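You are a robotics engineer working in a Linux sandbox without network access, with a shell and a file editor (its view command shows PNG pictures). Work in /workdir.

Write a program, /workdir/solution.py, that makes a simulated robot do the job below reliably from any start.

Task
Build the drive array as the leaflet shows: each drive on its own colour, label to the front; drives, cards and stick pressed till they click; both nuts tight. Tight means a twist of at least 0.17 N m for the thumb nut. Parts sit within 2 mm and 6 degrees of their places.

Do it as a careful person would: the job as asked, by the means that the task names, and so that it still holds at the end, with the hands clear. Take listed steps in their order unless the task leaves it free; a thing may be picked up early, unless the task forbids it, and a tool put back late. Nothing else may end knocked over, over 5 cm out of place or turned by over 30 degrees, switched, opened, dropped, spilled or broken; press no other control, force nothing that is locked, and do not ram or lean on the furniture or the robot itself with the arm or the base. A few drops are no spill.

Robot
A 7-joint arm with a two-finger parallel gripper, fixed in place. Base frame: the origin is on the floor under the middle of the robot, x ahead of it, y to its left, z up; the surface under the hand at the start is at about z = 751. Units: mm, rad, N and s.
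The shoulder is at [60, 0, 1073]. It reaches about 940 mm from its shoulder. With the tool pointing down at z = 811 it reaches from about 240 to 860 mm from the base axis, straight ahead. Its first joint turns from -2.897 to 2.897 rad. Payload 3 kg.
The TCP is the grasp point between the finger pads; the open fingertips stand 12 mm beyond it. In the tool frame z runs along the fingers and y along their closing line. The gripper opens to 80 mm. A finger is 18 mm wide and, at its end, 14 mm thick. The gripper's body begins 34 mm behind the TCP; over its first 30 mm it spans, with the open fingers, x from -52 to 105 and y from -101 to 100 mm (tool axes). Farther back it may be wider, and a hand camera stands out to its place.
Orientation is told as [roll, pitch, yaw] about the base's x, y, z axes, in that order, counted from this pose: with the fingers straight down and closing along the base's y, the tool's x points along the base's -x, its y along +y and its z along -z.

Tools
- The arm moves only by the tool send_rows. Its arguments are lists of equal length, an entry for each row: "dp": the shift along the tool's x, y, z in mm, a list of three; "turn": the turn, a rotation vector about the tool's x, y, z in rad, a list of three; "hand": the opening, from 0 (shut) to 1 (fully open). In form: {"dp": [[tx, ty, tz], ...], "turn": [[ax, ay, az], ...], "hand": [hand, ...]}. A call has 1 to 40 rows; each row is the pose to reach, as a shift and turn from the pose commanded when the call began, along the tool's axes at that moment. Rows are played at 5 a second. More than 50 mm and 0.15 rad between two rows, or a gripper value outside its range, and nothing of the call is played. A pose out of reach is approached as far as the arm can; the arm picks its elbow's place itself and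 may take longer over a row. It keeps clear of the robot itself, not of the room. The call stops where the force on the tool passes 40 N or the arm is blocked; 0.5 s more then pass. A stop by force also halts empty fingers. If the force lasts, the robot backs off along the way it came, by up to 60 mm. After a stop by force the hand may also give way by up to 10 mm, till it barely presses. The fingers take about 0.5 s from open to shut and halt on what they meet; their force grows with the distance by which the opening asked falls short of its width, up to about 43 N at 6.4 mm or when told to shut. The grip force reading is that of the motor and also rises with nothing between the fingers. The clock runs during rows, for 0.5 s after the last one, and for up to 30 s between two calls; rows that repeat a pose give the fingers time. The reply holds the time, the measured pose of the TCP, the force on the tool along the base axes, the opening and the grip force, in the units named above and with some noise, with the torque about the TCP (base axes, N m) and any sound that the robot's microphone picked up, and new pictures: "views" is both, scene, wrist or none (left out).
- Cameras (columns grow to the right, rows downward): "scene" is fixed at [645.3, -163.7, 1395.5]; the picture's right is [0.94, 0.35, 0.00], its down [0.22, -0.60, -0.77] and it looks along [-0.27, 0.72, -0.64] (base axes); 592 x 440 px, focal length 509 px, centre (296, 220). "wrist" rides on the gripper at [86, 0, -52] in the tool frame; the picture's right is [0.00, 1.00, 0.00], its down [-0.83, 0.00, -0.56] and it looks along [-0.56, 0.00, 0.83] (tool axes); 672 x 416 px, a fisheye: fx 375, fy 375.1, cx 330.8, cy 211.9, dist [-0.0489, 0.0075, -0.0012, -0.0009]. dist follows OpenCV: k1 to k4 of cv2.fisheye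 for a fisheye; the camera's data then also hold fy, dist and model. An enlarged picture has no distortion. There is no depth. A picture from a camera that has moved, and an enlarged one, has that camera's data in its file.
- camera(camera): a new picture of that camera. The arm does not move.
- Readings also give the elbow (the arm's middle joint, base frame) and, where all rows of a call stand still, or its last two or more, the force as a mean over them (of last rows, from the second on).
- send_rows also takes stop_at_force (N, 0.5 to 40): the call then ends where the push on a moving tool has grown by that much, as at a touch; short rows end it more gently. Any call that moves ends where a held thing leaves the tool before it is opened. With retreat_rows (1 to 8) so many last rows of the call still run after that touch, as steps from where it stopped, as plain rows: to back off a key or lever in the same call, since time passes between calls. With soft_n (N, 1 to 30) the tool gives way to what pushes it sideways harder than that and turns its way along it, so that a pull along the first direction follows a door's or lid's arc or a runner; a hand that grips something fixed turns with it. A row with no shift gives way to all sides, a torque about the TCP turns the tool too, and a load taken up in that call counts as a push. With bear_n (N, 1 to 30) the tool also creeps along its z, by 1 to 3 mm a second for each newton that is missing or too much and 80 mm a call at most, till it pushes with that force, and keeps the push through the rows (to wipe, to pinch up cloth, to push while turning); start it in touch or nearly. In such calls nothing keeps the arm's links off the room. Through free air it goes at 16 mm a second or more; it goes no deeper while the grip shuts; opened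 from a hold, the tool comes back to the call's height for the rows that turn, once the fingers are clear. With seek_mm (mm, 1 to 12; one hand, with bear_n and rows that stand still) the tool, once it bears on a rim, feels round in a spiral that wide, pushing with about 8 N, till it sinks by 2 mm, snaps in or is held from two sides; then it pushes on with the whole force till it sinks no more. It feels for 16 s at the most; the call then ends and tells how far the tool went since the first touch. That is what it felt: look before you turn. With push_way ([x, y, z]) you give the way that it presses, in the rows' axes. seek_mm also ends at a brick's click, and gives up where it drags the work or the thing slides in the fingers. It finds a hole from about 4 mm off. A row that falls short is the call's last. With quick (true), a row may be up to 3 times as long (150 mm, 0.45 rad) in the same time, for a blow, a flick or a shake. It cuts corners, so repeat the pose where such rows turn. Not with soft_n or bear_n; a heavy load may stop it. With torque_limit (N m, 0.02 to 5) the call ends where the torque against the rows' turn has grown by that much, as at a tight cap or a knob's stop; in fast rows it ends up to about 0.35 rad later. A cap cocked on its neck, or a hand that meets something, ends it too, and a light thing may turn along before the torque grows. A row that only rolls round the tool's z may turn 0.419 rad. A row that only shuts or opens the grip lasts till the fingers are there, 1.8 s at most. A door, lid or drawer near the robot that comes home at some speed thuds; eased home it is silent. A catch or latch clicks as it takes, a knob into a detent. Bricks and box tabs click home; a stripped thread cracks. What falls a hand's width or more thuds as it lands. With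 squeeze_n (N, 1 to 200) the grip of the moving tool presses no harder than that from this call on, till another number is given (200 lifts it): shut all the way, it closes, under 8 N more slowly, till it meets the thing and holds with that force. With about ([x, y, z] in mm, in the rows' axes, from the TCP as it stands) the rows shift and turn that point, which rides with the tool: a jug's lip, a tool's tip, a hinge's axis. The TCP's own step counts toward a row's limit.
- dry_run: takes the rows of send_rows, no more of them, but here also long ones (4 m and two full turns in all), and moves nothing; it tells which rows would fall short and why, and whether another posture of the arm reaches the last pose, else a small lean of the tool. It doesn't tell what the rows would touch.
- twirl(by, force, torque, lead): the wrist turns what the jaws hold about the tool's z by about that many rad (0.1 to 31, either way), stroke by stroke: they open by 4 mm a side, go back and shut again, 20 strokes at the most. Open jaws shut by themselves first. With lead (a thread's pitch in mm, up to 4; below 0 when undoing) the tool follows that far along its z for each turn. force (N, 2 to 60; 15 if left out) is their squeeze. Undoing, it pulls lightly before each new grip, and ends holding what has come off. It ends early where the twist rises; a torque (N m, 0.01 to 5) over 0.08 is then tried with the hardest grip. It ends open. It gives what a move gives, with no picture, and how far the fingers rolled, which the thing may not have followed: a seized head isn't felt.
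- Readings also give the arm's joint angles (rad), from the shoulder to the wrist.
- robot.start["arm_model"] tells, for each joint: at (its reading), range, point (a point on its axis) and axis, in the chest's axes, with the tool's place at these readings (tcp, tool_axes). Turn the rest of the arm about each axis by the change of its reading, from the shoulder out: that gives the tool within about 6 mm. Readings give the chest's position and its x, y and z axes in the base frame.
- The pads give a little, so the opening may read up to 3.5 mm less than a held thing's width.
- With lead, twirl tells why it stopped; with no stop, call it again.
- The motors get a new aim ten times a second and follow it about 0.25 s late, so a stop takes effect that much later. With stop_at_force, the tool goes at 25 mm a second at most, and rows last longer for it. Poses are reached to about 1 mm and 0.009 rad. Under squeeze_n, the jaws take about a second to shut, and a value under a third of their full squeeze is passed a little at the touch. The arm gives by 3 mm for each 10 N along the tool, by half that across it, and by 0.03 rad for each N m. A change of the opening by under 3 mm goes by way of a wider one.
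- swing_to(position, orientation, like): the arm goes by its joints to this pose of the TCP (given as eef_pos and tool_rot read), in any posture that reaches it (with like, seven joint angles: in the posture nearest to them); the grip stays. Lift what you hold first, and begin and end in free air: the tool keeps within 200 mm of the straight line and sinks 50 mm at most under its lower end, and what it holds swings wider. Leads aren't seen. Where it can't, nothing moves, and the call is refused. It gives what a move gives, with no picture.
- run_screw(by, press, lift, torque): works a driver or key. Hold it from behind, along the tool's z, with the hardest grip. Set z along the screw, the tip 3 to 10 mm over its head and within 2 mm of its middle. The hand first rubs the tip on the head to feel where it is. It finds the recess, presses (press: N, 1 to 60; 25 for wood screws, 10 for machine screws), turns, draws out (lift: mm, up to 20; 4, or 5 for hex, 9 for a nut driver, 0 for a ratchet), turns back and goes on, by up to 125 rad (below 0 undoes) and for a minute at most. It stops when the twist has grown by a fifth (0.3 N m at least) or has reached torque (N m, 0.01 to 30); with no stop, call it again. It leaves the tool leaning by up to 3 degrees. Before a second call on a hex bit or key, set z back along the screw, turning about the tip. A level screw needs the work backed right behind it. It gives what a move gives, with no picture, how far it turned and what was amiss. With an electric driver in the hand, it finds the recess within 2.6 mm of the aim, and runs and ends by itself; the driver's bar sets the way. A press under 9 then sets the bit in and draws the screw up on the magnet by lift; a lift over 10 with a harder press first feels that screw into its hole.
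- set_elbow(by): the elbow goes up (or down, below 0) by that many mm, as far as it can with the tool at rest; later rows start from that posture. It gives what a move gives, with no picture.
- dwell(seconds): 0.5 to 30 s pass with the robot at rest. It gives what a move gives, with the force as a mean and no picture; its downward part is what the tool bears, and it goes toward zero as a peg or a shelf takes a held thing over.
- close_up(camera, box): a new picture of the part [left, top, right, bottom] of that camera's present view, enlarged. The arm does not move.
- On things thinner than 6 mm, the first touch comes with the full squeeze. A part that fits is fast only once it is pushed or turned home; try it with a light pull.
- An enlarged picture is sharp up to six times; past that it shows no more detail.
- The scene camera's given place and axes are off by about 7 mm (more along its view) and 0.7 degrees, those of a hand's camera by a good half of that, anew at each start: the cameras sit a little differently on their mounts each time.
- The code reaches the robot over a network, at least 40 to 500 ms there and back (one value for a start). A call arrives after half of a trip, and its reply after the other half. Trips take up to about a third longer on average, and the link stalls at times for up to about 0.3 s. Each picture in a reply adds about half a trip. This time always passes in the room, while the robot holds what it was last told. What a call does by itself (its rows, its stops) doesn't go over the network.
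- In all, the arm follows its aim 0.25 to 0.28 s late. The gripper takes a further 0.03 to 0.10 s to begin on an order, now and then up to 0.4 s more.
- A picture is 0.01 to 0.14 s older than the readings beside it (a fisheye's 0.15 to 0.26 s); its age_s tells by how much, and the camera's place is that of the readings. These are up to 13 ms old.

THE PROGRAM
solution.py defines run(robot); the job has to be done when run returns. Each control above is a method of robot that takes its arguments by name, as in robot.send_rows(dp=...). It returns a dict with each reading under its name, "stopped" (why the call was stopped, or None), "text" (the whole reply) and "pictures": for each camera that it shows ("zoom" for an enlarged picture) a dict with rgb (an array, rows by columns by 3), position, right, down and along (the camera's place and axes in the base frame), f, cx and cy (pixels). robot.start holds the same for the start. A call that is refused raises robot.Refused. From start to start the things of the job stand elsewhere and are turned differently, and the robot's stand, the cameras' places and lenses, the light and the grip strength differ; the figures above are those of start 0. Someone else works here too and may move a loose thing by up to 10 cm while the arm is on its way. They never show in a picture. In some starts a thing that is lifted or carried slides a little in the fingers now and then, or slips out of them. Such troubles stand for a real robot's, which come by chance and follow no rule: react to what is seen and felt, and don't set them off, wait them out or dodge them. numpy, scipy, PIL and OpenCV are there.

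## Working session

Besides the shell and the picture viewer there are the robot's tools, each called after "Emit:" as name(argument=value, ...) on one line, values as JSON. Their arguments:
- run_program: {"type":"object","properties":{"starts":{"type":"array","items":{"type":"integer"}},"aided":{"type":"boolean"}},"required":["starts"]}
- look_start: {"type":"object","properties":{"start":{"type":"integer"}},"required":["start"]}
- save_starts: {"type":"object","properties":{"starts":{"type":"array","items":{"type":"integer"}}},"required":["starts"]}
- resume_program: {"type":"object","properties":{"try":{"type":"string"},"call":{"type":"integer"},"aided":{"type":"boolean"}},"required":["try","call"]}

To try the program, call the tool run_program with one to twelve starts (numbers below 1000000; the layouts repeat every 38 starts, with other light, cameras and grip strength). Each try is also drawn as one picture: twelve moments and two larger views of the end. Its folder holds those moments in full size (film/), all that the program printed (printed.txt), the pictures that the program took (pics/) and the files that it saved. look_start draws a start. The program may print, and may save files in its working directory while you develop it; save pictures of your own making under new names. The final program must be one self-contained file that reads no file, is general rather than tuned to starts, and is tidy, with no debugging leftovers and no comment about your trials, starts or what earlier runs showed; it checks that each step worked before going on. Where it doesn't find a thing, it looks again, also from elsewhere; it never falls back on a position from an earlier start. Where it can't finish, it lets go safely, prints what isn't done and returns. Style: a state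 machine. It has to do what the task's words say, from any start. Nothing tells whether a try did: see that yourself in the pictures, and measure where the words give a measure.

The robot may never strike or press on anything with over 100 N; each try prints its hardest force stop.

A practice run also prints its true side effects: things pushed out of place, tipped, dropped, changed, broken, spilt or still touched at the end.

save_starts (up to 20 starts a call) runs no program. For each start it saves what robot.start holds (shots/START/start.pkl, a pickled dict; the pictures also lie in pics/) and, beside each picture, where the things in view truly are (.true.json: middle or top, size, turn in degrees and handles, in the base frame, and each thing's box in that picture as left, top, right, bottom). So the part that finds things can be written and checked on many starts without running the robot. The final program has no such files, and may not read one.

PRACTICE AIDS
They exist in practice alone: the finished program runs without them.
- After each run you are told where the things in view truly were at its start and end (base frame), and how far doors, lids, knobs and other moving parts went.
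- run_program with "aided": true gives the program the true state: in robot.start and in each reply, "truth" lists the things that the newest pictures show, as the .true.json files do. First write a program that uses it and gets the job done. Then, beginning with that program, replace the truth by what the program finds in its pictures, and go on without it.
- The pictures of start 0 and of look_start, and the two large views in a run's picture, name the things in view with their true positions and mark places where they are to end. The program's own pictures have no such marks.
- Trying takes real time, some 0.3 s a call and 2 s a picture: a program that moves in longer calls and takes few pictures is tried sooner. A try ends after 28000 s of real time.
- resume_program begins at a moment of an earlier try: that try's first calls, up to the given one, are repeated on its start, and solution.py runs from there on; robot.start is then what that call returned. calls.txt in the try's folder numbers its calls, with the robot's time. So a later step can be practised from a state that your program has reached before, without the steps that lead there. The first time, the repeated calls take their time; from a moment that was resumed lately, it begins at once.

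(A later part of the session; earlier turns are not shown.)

```bash
cd /workdir && cat src/70_job.py | sed -n 1,420p
```

```text
# ----------------------------------------------------------------------------- the job

# How a part was felt to sit: not yet home; down at its seat; clicked, pressed or screwed home.
LOOSELY, DOWN, FIRMLY = range(3)


class Job:
    """The state machine: each state is a method that returns the next one's name.

    part: the one in work; held: its pose in the tool's axes; goal: where it is taken to;
    target: the tool's pose when it is there; proud: how far above its seat it was left; sits: how it was felt to.
    """
    PATIENCE, TORQUES = 12, (0.25, 0.25, 0.25, 0.25, 0.24, 0.23, 0.22, 0.21)

    def __init__(self, robot):
        self.arm = Arm(robot)
        self.scene = Scene(self.arm)
        self.state, self.setbacks = 'orient', 0
        self.part = self.plan = self.held = self.origin = self.goal = self.target = None
        self.proud, self.tare, self.sits, self.stalled = 0.0, 0.0, LOOSELY, False

    def step(self):
        try:
            self.state = getattr(self, self.state)()
        except Trouble as trouble:
            why, self.state = trouble.args
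            print(f'{self.part.name if self.part else "chassis"}: {why}')
            self.setbacks += 1
            if self.setbacks > self.PATIENCE:
                self.state = 'give_up'

    # ------------------------------------------------------------------------- taking stock

    def orient(self):
        arm, scene = self.arm, self.scene
        if self.setbacks:
            arm.swing(flat(yaw=-0.1 * self.setbacks) @ arm.home @ flat(yaw=0.7 * (-1) ** self.setbacks))
        if not (scene.orient({camera: scene.eyes.picture(camera) for camera in ('wrist', 'scene')})
                and scene.calibrate_hand_camera()):
            scene.room = None
            raise Trouble('it was not found', 'orient')
        return 'survey'

    def survey(self):
        scene = self.scene
        scene.sweep()
        scene.measure_mat()
        scene.take_stock()
        if any(part.pose is None for part in scene.parts) and scene.surveys < 3:
            return 'survey'
        scene.step_aside()
        if not scene.calibrate_scene_camera():
            raise Trouble('the scene camera does not show it', 'orient')
        scene.measure_leaflet()
        self.setbacks = 0
        return 'choose'

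    def search(self):
        scene = self.scene
        self.clear_hand()
        scene.sweep()
        scene.refit_chassis(scene.pictures)
        scene.take_stock()
        for part in scene.parts:
            if part.pose is None:
                scene.guess(part)
        return 'choose'

    def choose(self):
        waiting = [part for part in self.scene.parts if not part.done]
        if not waiting:
            return 'finish'
        due = [part for part in waiting if part.step == waiting[0].step]
        if len(due) == 2 and all(part.pose is not None for part in due):
            cost = self.scene.cost_of_order(*due)
            if cost > 2 and self.scene.cost_of_order(*due[::-1]) < cost - 0.1:
                due.reverse()
        self.part = min(due, key=lambda part: (part.hemmed, not part.strayed, part.pose is not None))
        if self.part.pose is None:
            raise Trouble('it was not found', 'search')
        return 'locate'

    def over_seat(self, pose, within):
        """Whether the part, at that pose, is in or above a free seat, to within so many mm; that is then the goal."""
        part, chassis = self.part, self.scene.chassis
        for seat in self.scene.free_seats(part):
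            if gap_between(part.model, raised(pose, (seat - pose)[2, 3]), seat) < within:
                self.goal, self.proud, self.sits = seat, np.clip((pose - seat)[2, 3], 0, part.entry), LOOSELY
                part.seat = inverse(chassis) @ seat
                return True
        return False

    # ------------------------------------------------------------------------- taking a part

    def make_plan(self):
        """Plans the part's way; returns the tool's pose for taking it, or the present one if there is none."""
        self.scene.room.allow_for(self.part.model, self.part.pose)
        self.plan = self.scene.planner(self.part).plan(self.part.pose, self.scene.free_seats(self.part))
        return self.plan.start @ self.plan.grip.hold if np.isfinite(self.plan.cost) else self.arm.aim

    def clearing(self, tool):
        """How far the hand has to rise from that pose to be above the part."""
        return apply(self.part.pose, self.part.model.corners)[:, 2].max() - apply(tool, HAND_CORNERS)[:, 2].min()

    def locate(self):
        part, scene = self.part, self.scene
        self.clear_hand()
        if part.strayed:
            scene.study(part)
            if self.over_seat(part.pose, 3):
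                return 'check'
        pictures = [scene.look_at(part, self.make_plan())]
        found = scene.fit_loose(part, pictures, part.pose, 5)
        if found.quality < 0.75:
            found = max(found, scene.fit_loose(part, pictures, part.pose, 14), key=lambda f: f.quality)
        if found.quality < 0.45:
            raise Trouble('it is not where it was', 'search')
        part.pose = found.pose
        scene.settle_facing(part, pictures)
        for slant in (0.35, 0.5, 0.65):
            if part.kind in FACES and part.facing < 0.7:
                scene.look_at_face(part, slant)

        tool = self.make_plan()
        if np.isinf(self.plan.cost):
            raise Trouble('the hand has no room for it', 'shove')
        if scene.room.margin(tool)[1] < 10:
            self.arm.set_grip(self.plan.openings[0])
        scene.travel(raised(tool, scene.free_height(part, tool, self.arm.grip, self.clearing(tool) + 25)))
        pictures.append(scene.close_picture(part, part.pose))
        found = scene.fit_loose(part, pictures, part.pose, 2)
        if scene.fit_loose(part, pictures[1:], found.pose, 1).quality < 0.4:
            raise Trouble('it is not where it was', 'search')
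        self.plan = self.plan._replace(start=found.pose @ inverse(part.pose) @ self.plan.start)
        part.pose = found.pose
        return 'pick'

    def shove(self):
        """Pushes a hemmed-in part into the open; where that cannot be, the step's other part goes first."""
        part, scene, arm = self.part, self.scene, self.arm
        plan = None if scene.in_holder(part.pose) else scene.planner(part).shove(part.pose)
        if plan:
            tool, way = plan.start @ plan.grip.hold, (plan.end - plan.start)[:3, 3] * [1, 1, 0]
            arm.set_grip(0)
            scene.travel(raised(tool, scene.free_height(part, tool, 0, self.clearing(tool) + 20)))
            if arm.lower(tool, TIP, (self.clearing(tool) + 8, 8, 3, 0.5), 3):
                arm.feel(shifted(arm.aim, way + 3 * unit(way)), 6, 4)
                part.pose = plan.end
                arm.feel(shifted(arm.aim, -2 * unit(way)), 6)
        else:
            part.hemmed += 1
        part.lose()
        return 'search'

    def grasp_pose(self):
        """The planned grip; on a standing part the fingers close level, so that they do not lever it."""
        start, hold = self.plan.start, self.plan.grip.hold
        plumb = upright(start) and not self.scene.in_holder(start) and lean_of(start) < 0.07
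        R = ((levelled(start, 0) if plumb else start) @ hold)[:3, :3]
        if upright(start):
            R = rot(np.cross(R[:, 1], unit(R[:, 1] * [1, 1, 0]))) @ R
        return frame(apply(start @ hold, PAD) - R @ PAD, R)

    def draw_round(self):
        """Shuts the fingers lightly on a part that lies aslant between them, and draws it off the wall as it turns."""
        arm, plan, tool = self.arm, self.plan, self.arm.aim
        for slant in np.linspace(plan.turn, 0, 7):
            pose = spun(plan.start, apply(tool, PAD), -slant)
            arm.grip = min(arm.grip, plan.grip.width / np.cos(slant) + 20 * abs(np.tan(slant)))
            arm.rows([shifted(tool, self.scene.room.off_wall(self.part.model, pose))] * 3, squeeze_n=5)
        arm.grip = 0.0
        arm.rest(5)
        if np.linalg.norm(arm.force) > 6:
            arm.grip = plan.openings[0]
        arm.rest(5, squeeze_n=200)

    def pick(self):
        part, arm, grip, tool = self.part, self.arm, self.plan.grip, self.grasp_pose()
        arm.set_grip(self.plan.openings[0])
        self.tare, above = arm.weigh(), self.clearing(tool)
        foot, way = apply(part.pose, part.model.corners)[:, 2].min(), unit(UP - tool[2, 1] * tool[:3, 1])
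        scraping = apply(tool, TIPS)[:, 2].min() < foot + 1
        if not arm.lower(tool, PAD, (above + 14, above + 6, 8, 3, -1.5) if scraping else (above + 14, above + 6, 8, 0), way=way):
            if arm.pose[2, 3] - tool[2, 3] > 2.5 or apply(arm.pose, TIPS)[:, 2].min() > foot + 3:
                part.strayed = True
                raise Trouble('the fingers met something beside it', 'locate')
        error = inverse(arm.pose) @ tool
        if self.plan.turn:
            self.draw_round()
        else:
            arm.set_grip(0)
        if not max(grip.width - 4.5, arm.SHUT) < arm.opening < grip.width + 1.5 + 25 * abs(self.plan.turn):
            arm.set_grip(self.plan.openings[0])
            part.strayed = True
            raise Trouble('the fingers did not close on it', 'locate')
        self.held = frame(error[:3, 3] * [1, 0, 1], rot(rotvec(error[:3, :3]) * [0, 1, 0])) @ inverse(grip.hold)
        self.origin, self.stalled, arm.holding, part.pose = self.plan.start, False, True, None
        return 'lift'

    def lift(self):
        """Lifts the part a little; sets it back if it is stuck, or if it has slid and can be taken afresh."""
        part, arm, taken_at = self.part, self.arm, self.arm.aim
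        if not arm.feel(raised(taken_at, 22), 10) or arm.weigh() - self.tare > part.weight + 1:
            arm.feel(taken_at, 5, 2)
            part.strayed = part.last is not None
            self.let_go(self.origin, self.plan.openings[0])
            raise Trouble('it did not come free of its holder', 'locate')
        seen = self.scene.fit_held(part, self.held, self.scene.held_pictures(part, self.held), [0])
        slide = (arm.pose @ self.held - arm.pose @ seen.pose)[2, 3]
        if seen.slid and slide > (13 if self.scene.in_holder(self.origin) else 5) and self.setbacks < 3:
            arm.feel(taken_at, 3, 1)
            if abs((arm.pose @ seen.pose - self.origin)[2, 3]) < 3:
                self.let_go(self.origin, self.plan.openings[0])
                raise Trouble('it slid in the fingers', 'locate')
        return 'carry'

    def outline(self):
        """Corners of the hand and its load, which may have slid a little."""
        load = apply(self.held, self.part.model.corners)
        return np.vstack([hand_corners(self.arm.opening), load, load - 10 * self.held[:3, 2]])

    def carry(self):
        scene, outline = self.scene, self.outline()
        scene.travel(scene.showing_pose(self.part, self.held, self.plan.end @ inverse(self.held), outline), outline)
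        return 'examine'

    def follow_chassis(self):
        before = self.scene.chassis
        self.scene.refit_chassis([self.scene.eyes.picture('scene', padded(MODELS['chassis'], before, 100))])
        if self.plan.seated:
            self.plan = self.plan._replace(end=self.scene.chassis @ inverse(before) @ self.plan.end)

    def plan_onward(self, seats):
        return self.scene.planner(self.part, [self.plan.grip._replace(hold=inverse(self.held))]).onward(seats)

    def examine(self):
        """Measures how the part lies in the fingers, and plans anew if it has slid."""
        part, scene = self.part, self.scene
        pictures, pivots = scene.held_pictures(part, self.held), [0, 0.14, -0.14]
        if self.stalled:
            self.follow_chassis()
            pivots += [0.28, -0.28]
        elif part.kind not in SWAYING:
            scene.refine_scene_camera(part, self.held, pictures)
        seen = scene.fit_held(part, self.held, pictures, pivots)
        if seen.slid or (seen.sure and (self.stalled or part.kind in SWAYING)):
            self.held = seen.pose
            if self.plan.seated or seen.slid:
                plan = self.plan_onward(scene.free_seats(part) if self.plan.seated else [])
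                self.plan = plan if np.isfinite(plan.cost) else self.plan
        self.goal = self.plan.end
        if not self.plan.seated:
            return 'park'
        seat = min(scene.free_seats(part), key=lambda T: gap_between(part.model, T, self.goal))
        part.seat, self.proud = inverse(scene.chassis) @ seat, self.goal[2, 3] - seat[2, 3]
        return 'align'

    def let_go(self, pose, opening):
        """Opens the fingers, leaving the part at that pose, and draws them up from it."""
        arm = self.arm
        arm.set_grip(opening)
        self.held, self.part.pose = None, pose
        way = self.scene.free_height(self.part, arm.aim, arm.grip, self.clearing(arm.aim) + 8)
        if not arm.feel(raised(arm.aim, way), 5, 8):
            raise Trouble('the fingers caught on something', 'recover')

    def clear_hand(self):
        self.scene.rise()
        self.arm.grip = 80.0

    def set_down(self, goal):
        arm, scene, tool = self.arm, self.scene, goal @ inverse(self.held)
        scene.travel(raised(tool, scene.free_height(self.part, tool, arm.opening, 30)), self.outline())
        if arm.lower(tool, self.held[:3, 3], (14, 6), 3):
            arm.feel(raised(arm.aim, -14), 3, 1)
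        self.let_go(goal, max(self.plan.openings[1], arm.opening + 6))

    def park(self):
        """Stands the part on the mat, to take it with another grip."""
        self.part.parked, self.part.strayed = self.part.parked + 1, not upright(self.origin) or bool(self.plan.turn)
        self.set_down(self.goal)
        if self.part.parked > 5:
            raise Trouble('no grip takes it to its seat', 'locate')
        return 'locate'

    # ------------------------------------------------------------------------- setting a part in

    def align(self):
        part, scene, arm = self.part, self.scene, self.arm
        tool, outline = scene.chassis @ part.seat @ inverse(self.held), self.outline()
        scene.travel(raised(tool, scene.free_height(part, tool, arm.opening, part.entry + 22)), outline)
        if not scene.check_chassis(part.seat[:3, 3], [(part.model, arm.pose @ self.held)]):
            scene.step_aside(outline)
            self.follow_chassis()
            raise Trouble('the chassis is not where it was', 'carry')
        self.goal = scene.chassis @ part.seat
        self.target = self.goal @ inverse(self.held)
        return 'insert'

    def height_left(self):
        """How far the foot of the held part, or else the fingertips, have still to go down."""
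        point = TIP if self.held is None else self.held[:3, 3]
        return apply(self.arm.pose - self.target, point)[2]

    def sink(self, level, force, step=1):
        """Feels down to that height over the seat; tells whether it got there."""
        arm = self.arm
        if arm.feel(raised(arm.aim, level - self.height_left()), force, step) and self.height_left() > level + 1.5:
            arm.feel(raised(arm.aim, level - self.height_left()), max(force - arm.force[2], 2), step)
        return self.height_left() < level + 1.5

    def slide_in(self, bottom, force):
        """Feels the part down to that height over its seat, seeking its way where it catches."""
        arm = self.arm
        while self.height_left() > bottom + 1.5 and not arm.clicked:
            left = self.height_left()
            push = 3 if self.part.kind == 'comb' and left > self.part.entry - 20 else force
            if 14 < left < self.part.entry - 14:
                arm.rest(3)
                arm.aim = shifted(arm.aim, np.round(0.12 * arm.force * [1, 1, 0]))
                free = self.sink(max(left - 20, 10, bottom), push, 3)
            else:
                free = self.sink(max(left - 20, bottom), push)
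            left = self.height_left()
            if not free and left > bottom + 1.5:
                arm.seek(min(push, 10), 4)
                if self.height_left() > left - 1.5:
                    return False
        return True

    def find_grooves(self):
        """Taps a drive down lightly, here and to either side, till its foot is between the combs' teeth."""
        arm, over = self.arm, self.arm.aim
        for offset in (0, 4, -4, 8, -8):
            arm.rows([shifted(over, offset * self.goal[:3, 1])] * 2)
            if self.sink(self.part.entry - 10, 4):
                arm.feel(raised(over, -23), 8, 2)
                return True
            arm.feel(raised(arm.aim, (over - arm.aim)[2, 3]), 4)
        return False

    def push_home(self, force):
        """Sets the part in and presses it down; tells whether it was felt or heard to be home."""
        part, arm = self.part, self.arm
        if not self.slide_in(min(part.entry - 4, 9) if part.click else 0, force):
            return False
        if not arm.clicked:
            self.sink(-7, 16 if part.click else force)
        if part.click and not arm.clicked and self.height_left() > -2:
            self.sink(-12, 30)
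        return -2.5 < self.height_left() < (2.5 if arm.clicked else 1.7)

    def safe_force(self):
        """The push that neither turns the part in the fingers nor jams it on the posts."""
        lever = np.linalg.norm(apply(inverse(self.held), PAD)[:2])
        return float(np.clip(300 / (lever + 12), 5, 6 if self.part.kind in ON_POSTS else 16))

    def insert(self):
        part, arm = self.part, self.arm
        arm.clicked, self.sits, bottom = False, LOOSELY, THREAD if part.kind == 'nut' else self.proud
        if part.click and self.safe_force() < 10:
            bottom = max(bottom, part.early)
        arm.lower(self.target, self.held[:3, 3], part.entry + np.array([14, 8, 3]))
        if self.height_left() > part.entry + 6 or (part.kind == 'drive' and not self.find_grooves()):
            entered = False
        elif bottom > 1:
            entered = self.slide_in(bottom + (part.kind == 'nut'), self.safe_force())
        else:
            entered = self.push_home(self.safe_force())
            self.sits = FIRMLY if entered and arm.clicked else DOWN if entered and not part.click else LOOSELY
        left = self.height_left()
        if part.kind == 'nut':
            entered &= left > THREAD - 2
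        else:
            entered |= arm.clicked or -2.5 < left < min(part.entry / 2, 3.5)
        if not entered and (arm.feel(raised(arm.aim, 12), 4, 2) or left > part.entry - 3):
            self.stalled = True
            raise Trouble('it does not go in', 'carry')
        return 'release'

    def release(self):
        self.proud = max(self.height_left(), 0.0)
        self.let_go(self.goal, self.plan.openings[1])
        return 'check'

    def check(self):
        """Looks whether the part is down in its seat."""
        part, scene, heights = self.part, self.scene, np.arange(0, self.proud + 10, 3)
        self.clear_hand()
        fits = scene.fit_seated(part, self.goal, heights)
        if self.sits == LOOSELY and max(map(evidence, fits)) < 4:
            part.pose = self.goal
            scene.look_at(part, self.arm.aim)
            scene.check_chassis(part.seat[:3, 3], [])
            self.goal = scene.chassis @ part.seat
            fits = scene.fit_seated(part, self.goal, heights)
        best = max(fits, key=lambda f: f.quality)
        self.proud = best.pose[2, 3] - self.goal[2, 3]
        if self.sits == FIRMLY:
            home = self.proud < 2 or best.quality < max(fits[0].quality + 0.25, 0.6)
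        elif self.sits == DOWN:
            home = self.proud < 1.5 or best.quality < 0.6
        else:
            home = self.proud < 1.5 and best.quality > 0.6 and not part.click and part.kind != 'nut'
        if home:
            part.done, part.pose, self.setbacks = True, self.goal, 0
            return 'choose'
        if best.quality < 0.35:
            part.pose, part.last, part.strayed = self.goal, self.goal, True
            raise Trouble('it is not at its seat', 'locate')
        part.pose = best.pose
        if self.sits == FIRMLY:
            raise Trouble('it is not down in its seat', 'tighten' if part.kind == 'nut' else 'locate')
        return 'tighten' if part.kind == 'nut' else 'press'

    def press(self):
        """Presses the part home with the tips of the shut fingers."""
        part, scene, arm = self.part, self.scene, self.arm
        planner = scene.planner(part, presses_of(part.kind)) if presses_of(part.kind) else None
```

```bash
cd /workdir && sed -n 420,520p src/70_job.py; cat src/40_arm.py
```

```text
        planner = scene.planner(part, presses_of(part.kind)) if presses_of(part.kind) else None
        costs = planner.costs + planner.choose([self.goal], {0: 0}).cost if planner else np.array([np.inf])
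        if np.isinf(costs.min()) or self.proud > 14:
            raise Trouble('it is not down in its seat', 'locate')
        self.target = self.goal @ planner.holds[costs.argmin()]
        arm.set_grip(0)
        scene.travel(raised(self.target, scene.free_height(part, self.target, 0, self.proud + 20)))
        arm.clicked = False
        arm.lower(self.target, TIP, self.proud + np.array([12, 6]))
        if not self.push_home(10):
            raise Trouble('it cannot be pressed home', 'locate')
        self.proud, self.sits = 0.0, FIRMLY
        return 'check'

    def screw_down(self, seat, proud):
        """Twirls the nut that stands so far above its seat till it is tight; tells whether it is."""
        arm, scene = self.arm, self.scene
        tools = np.array([frame(seat[:3, 3] + UP * (19 + proud), turn[:3, :3] @ TOOL_DOWN) for turn in self.part.twins])
        tool = tools[np.abs(arm.chain.solve(tools).joints[:, 5] + 1.8).argmin()]
        scene.travel(raised(tool, 45))
        arm.set_grip(34)
        heights = (24, 16, 6, 0)
        for torque in self.TORQUES:
            if not arm.lower(tool, PAD, heights):
                break
            stop = arm.twirl(4 * np.pi, torque)
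            if stop:
                arm.set_grip(36)
                return 'twist' in stop
            turn = flat(*seat[:2, 3], arm.pose[2, 3], yaw_of(arm.pose @ frame(R=TOOL_DOWN)))
            tool, heights = turn @ frame(R=TOOL_DOWN), (5, 0)
        return False

    def tighten(self):
        self.sits = FIRMLY if self.screw_down(self.goal, self.proud) else LOOSELY
        if self.sits == LOOSELY:
            raise Trouble('it has not come tight', 'check')
        return 'check'

    # ------------------------------------------------------------------------- mishaps and the end

    def trace(self):
        """Where to look for a part that the fingers no longer hold: at its seat, where it stood, or all over."""
        part, pose, self.held = self.part, self.arm.pose @ self.held, None
        if self.over_seat(pose, 10):
            return 'check'
        part.pose, part.last, part.strayed = self.origin if distance(pose, self.origin) < 40 else None, pose, True
        return 'search' if part.pose is None else 'locate'

    def lost(self):
        arm = self.arm
        arm.rest(5)
        arm.holding = self.stalled = arm.opening > arm.SHUT
        return 'carry' if arm.holding else self.trace()

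    def recover(self):
        """The arm has met something; it draws up, and leaves what it holds if that is stuck."""
        arm, state = self.arm, 'search' if self.part else 'orient'
        if self.held is not None:
            self.stalled = True
            if arm.feel(raised(arm.aim, 20), 8, 2):
                return 'carry'
            arm.set_grip(self.plan.openings[1])
            state = self.trace()
        arm.rows(line(arm.aim, raised(arm.aim, 40), 4), soft_n=2)
        return state

    def finish(self):
        """Tries the first nut again, since the second one draws the plate down too."""
        self.part = next(p for p in self.scene.parts if p.kind == 'nut' and p is not self.part)
        if not self.screw_down(self.part.pose, 0.0):
            raise Trouble('it has not come tight', 'finish')
        self.scene.travel(self.arm.home)
        print('The drive array is built.')
        return 'end'

    def give_up(self):
        try:
            if self.held is not None:
                plan = self.plan_onward([])
                self.set_down(plan.end if np.isfinite(plan.cost) else self.origin)
            if self.scene.room:
                self.scene.rise()
        except Trouble as trouble:
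            print(trouble.args[0])
        print('Not done:', ', '.join(p.name for p in self.scene.parts if not p.done) or 'the last try of the nuts')
        return 'end'


def run(robot):
    job = Job(robot)
    while job.state != 'end':
        job.step()

# ----------------------------------------------------------------------------- the arm

Posture = namedtuple('Posture', 'joints slack balls')


class Chain:
    """The arm's joints, with the elbow at its top."""
    UPPER, FORE, KNEE, WRIST, HAND = 316.0, 384.0, 82.5, 88.0, 207.0
    RADII = np.array([46, 46, 52, 46, 58, 58, 45, 62, 62])
    BOUNDS = np.array([[-2.8, 2.8], [-1.6, 1.6], [0.78, 3.0], [-1.3, 1.3], [0.12, 3.0], [-3.55, 1.98]])

    def __init__(self, start):
        self.shoulder = np.add(start['chest position'], start['arm_model']['point'][0])

    def solve(self, tools):
        """For tool poses: joints 1, 2 and 4 to 7, how far they are from their bounds, balls on the arm."""
        z, tcp = tools[..., :3, 2], tools[..., :3, 3]
        hub = tcp - self.HAND * z - self.shoulder
        axis = unit(np.cross(UP, hub))
        a, b = np.hypot(self.UPPER, self.KNEE), np.hypot(self.FORE, self.KNEE)
        bend_a, bend_b = np.arctan2(self.KNEE, self.UPPER), np.arctan2(self.KNEE, self.FORE)
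        for _ in range(10):
            wrist = hub - self.WRIST * unit(np.cross(z, axis))
            out, d = unit(wrist * [1, 1, 0]), np.linalg.norm(wrist, axis=-1)
            q2 = (np.arccos(wrist[..., 2] / d) - bend_a
                  - np.arccos(np.clip((a * a + d * d - b * b) / (2 * a * d), -1, 1)))
            q4 = np.pi + bend_a + bend_b - np.arccos(np.clip((a * a + b * b - d * d) / (2 * a * b), -1, 1))
            fore = out * np.sin(q2 + q4)[..., None] + UP * np.cos(q2 + q4)[..., None]
            axis = unit(axis + 2 * unit(np.cross(fore, z)))

        def turn(u, v, about):
            return np.arctan2((np.cross(u, v) * about).sum(-1), (u * v).sum(-1))

        joints = np.stack([np.arctan2(out[..., 1], out[..., 0]), q2, q4, turn(np.cross(UP, out), axis, fore),
                           turn(fore, z, axis), wrapped(turn(axis, tools[..., :3, 1], z) + 0.785) - 0.785], -1)
        slack = np.minimum(joints - self.BOUNDS[:, 0], self.BOUNDS[:, 1] - joints).min(-1)
        wrist = wrist + self.shoulder
        balls = [tcp - k * z for k in (120, 160, 207, 235)]
        balls += [wrist - back * fore + side * axis for back, side in ((0, 0), (0, 75), (100, 85), (200, 30), (280, 0))]
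        return Posture(joints, slack, np.stack(balls, -2))

    def tool(self, joints):
        q1, q2, q4, q5, q6, q7 = joints
        upper = rot(UP * q1) @ rot([0, q2, 0])
        fore = upper @ rot([0, q4, 0])
        hand = fore @ rot(UP * q5) @ rot([0, q6, 0])
        tcp = upper @ [self.KNEE, 0, self.UPPER] + fore @ [-self.KNEE, 0, self.FORE] + hand @ [-self.WRIST, 0, self.HAND]
        return frame(self.shoulder + tcp, hand @ rot(UP * q7))

    def sweep(self, start, goal):
        """Tool poses on the way from one set of joints to another."""
        count = int(np.abs(goal - start).max() / 0.04) + 2
        return [self.tool(q) for q in np.linspace(start, goal, count)]


def between(A, B, share):
    turn = rot(share * rotvec(A[:3, :3].T @ B[:3, :3]))
    return frame(A[:3, 3] + share * (B[:3, 3] - A[:3, 3]), A[:3, :3] @ turn)


def line(A, B, step):
    count = int(np.ceil(max(distance(A, B) / step, angle_between(A, B) / 0.1, 1e-6)))
    return [between(A, B, (k + 1) / count) for k in range(count)]


class Trouble(Exception):
    """A step has not worked; args: why, and the state from which to try again."""


class Arm:
    """Keeps the commanded and the measured pose; a move tells whether it ran to its end."""
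    SHUT = 0.3

    def __init__(self, robot):
        self.robot, self.chain = robot, Chain(robot.start)
        self.bias, self.grip = np.zeros(3), 80.0
        self.holding = self.clicked = False
        self.note(robot.start)
        self.home = self.read

    def note(self, reply, aim=None):
        """Takes in the readings; after a stop the commanded pose is the measured one."""
        self.read = frame(reply['eef_pos'], Rotation.from_euler('xyz', reply['tool_rot']).as_matrix() @ TOOL_DOWN)
        self.opening, self.joints = reply['opening'], reply['joint angles']
        self.force = np.array(reply.get('mean force', reply['contact_force']), float)
        self.clicked |= any(sound in str(reply.get('heard')) for sound in ('snap', 'click'))
        self.stopped = reply['stopped'] or next((k for k in reply if k.startswith('out of reach')), None)
        self.aim = self.read if self.stopped or aim is None else aim
        self.settled = False
        if self.holding and (self.opening < self.SHUT or 'left the tool' in str(self.stopped)):
            self.holding = False
            raise Trouble('it has left the fingers', 'lost')
        return not self.stopped

    @property
    def pose(self):
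        """The tool's pose as the hand camera's data have it."""
        return shifted(self.read, self.bias)

    def rows(self, poses, **options):
        """Plays one row for each pose."""
        for first in range(0, len(poses), 40):
            aims = poses[first:first + 40]
            steps = [inverse(self.aim) @ T for T in aims]
            reply = self.robot.send_rows(dp=[T[:3, 3].tolist() for T in steps],
                                         turn=[rotvec(T[:3, :3]).tolist() for T in steps],
                                         hand=[self.grip / 80] * len(steps), **options)
            if not self.note(reply, aims[-1]):
                return False
        return True

    def rest(self, rows=2, **options):
        self.settled = self.rows([self.aim] * rows, **options)
        return self.settled

    def swing(self, goal):
        """Goes by the joints, and so keeps the elbow at its top."""
        like = np.insert(self.chain.solve(goal).joints, 2, 0.0)
        angles = Rotation.from_matrix(goal[:3, :3] @ TOOL_DOWN).as_euler('xyz')
        try:
            reply = self.robot.swing_to(position=goal[:3, 3].tolist(), orientation=angles.tolist(), like=like.tolist())
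        except self.robot.Refused:
            joints = self.chain.solve(self.aim).joints, self.chain.solve(goal).joints
            return self.rows(self.chain.sweep(*joints)[1:-1] + [goal])
        return self.note(reply, goal)

    def feel(self, goal, force, step=5):
        """Moves slowly to the goal, till it pushes with that force; a load that it sheds does not count."""
        start, way = self.aim, unit((goal - self.aim)[:3, 3])
        if self.rows(line(start, goal, step), stop_at_force=min(force + max(self.force @ way - 2, 0), 40)):
            return True
        if 'on the row' in self.stopped:
            self.aim = shifted(start, way * (way @ (self.read - start)[:3, 3]))
        return False

    def trimmed(self, target, point):
        """The aim that brings the tool to the target, most exactly at a point in its own axes.

        The arm takes its aim in steps of 1 mm and half a degree, so the trims are such steps too.
        """
        pose, notch = self.pose, np.radians(0.5)
        turn = rot(np.round(rotvec(target[:3, :3] @ pose[:3, :3].T) / notch * 0.85) * notch)
        miss = apply(target, point) - pose[:3, 3] - turn @ pose[:3, :3] @ point
        return frame(self.aim[:3, 3] + np.round(miss * [0.85, 0.85, 1]), turn @ self.aim[:3, :3])

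    def lower(self, target, point, heights, force=5, way=UP):
        """Comes down to these heights over the target and trims on the way, since joints at rest stick."""
        return all(self.feel(self.trimmed(shifted(target, h * way), point), force) for h in heights)

    def seek(self, force, width):
        """Feels round on a rim till what the hand holds or bears on sinks."""
        self.rows([self.aim] * 3, bear_n=force, seek_mm=width, push_way=(self.aim[:3, :3].T @ -UP).tolist())
        self.aim = self.read

        self.grip, self.holding = float(np.clip(opening, 0, 80)), False
        return self.rest(3)

    def weigh(self):
        self.rest(8)
        return -self.force[2]

    def twirl(self, by, torque):
        """Screws on what is between the fingers; tells why it stopped, if it did."""
        self.note(self.robot.twirl(by=by, force=45, torque=torque, lead=np.sign(by) * NUT_PITCH))
        self.grip = min(self.opening, 80.0)
        return self.stopped or ''


class Eyes:
    """The two cameras; mounts: how each of them truly sits (see Picture.correct)."""

    def __init__(self, arm):
        self.arm, self.robot = arm, arm.robot
        self.first = self.robot.start['pictures']
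        self.mounts = {'wrist': np.zeros(6), 'scene': np.zeros(6)}
        self.casts = {'wrist': np.zeros(3, np.float32), 'scene': np.zeros(3, np.float32)}

    def wrap(self, camera, data, tool):
        fingers = finger_solids(self.arm.opening)
        if camera == 'wrist':
            carrier, screens = tool, [(fingers + [Solid(44, 204, -100, -34)], tool)]
        else:
            shoulder, (joints, _, balls) = self.arm.chain.shoulder, self.arm.chain.solve(tool)
            elbow = shoulder + rot(UP * joints[0]) @ rot([0, joints[1], 0]) @ [Chain.KNEE, 0, Chain.UPPER]
            links = [(a, b, 60) for a, b in ((shoulder - UP * 330, shoulder), (shoulder, elbow), (elbow, balls[-1]))]
            spots = [(p, r) for a, b, r in links for p in np.linspace(a, b, 4)] + list(zip(balls, Chain.RADII))
            cubes = [Solid(1.7 * r, 1.7 * r, z - r, z + r, x, y) for (x, y, z), r in spots]
            carrier, screens = np.eye(4), [(fingers + BODY, tool), (cubes, np.eye(4))]
        picture = Picture(data, carrier, self.mounts[camera], screens)
        picture.cast = self.casts[camera]
        return picture

    def lens(self, camera, tool):
        """The camera as it would stand with the tool there; its picture is of no use."""
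        data = dict(self.first[camera])
        if camera == 'wrist':
            data.update(zip(('right', 'down', 'along'), CAMERA_AXES @ tool[:3, :3].T), position=apply(tool, CAMERA_PLACE))
        return self.wrap(camera, data, tool)

    def picture(self, camera, points=None):
        """A new picture, enlarged round the points if some are given."""
        arm = self.arm
        if not arm.settled:
            arm.rest()
        if points is None:
            data = self.robot.camera(camera=camera)['pictures'][camera]
        else:
            lens = self.lens(camera, arm.pose)
            pixels = np.clip(lens.project(points), 0, lens.size)
            shape = np.ones(2) if camera == 'wrist' else lens.size / lens.size[0]
            half = shape * np.clip((np.ptp(pixels, axis=0) / shape).max() / 2, 50, 200)
            middle = np.clip((pixels.min(0) + pixels.max(0)) / 2, half, lens.size - half)
            box = [int(v) for v in np.r_[middle - half, middle + half]]
            data = self.robot.close_up(camera=camera, box=box)['pictures']['zoom']
        tool = arm.pose
        if camera == 'wrist':
            tool = shifted(arm.read, data['position'] - apply(arm.read, CAMERA_PLACE))
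            arm.bias += 0.3 * (tool - arm.pose)[:3, 3]
        return self.wrap(camera, data, tool)
```

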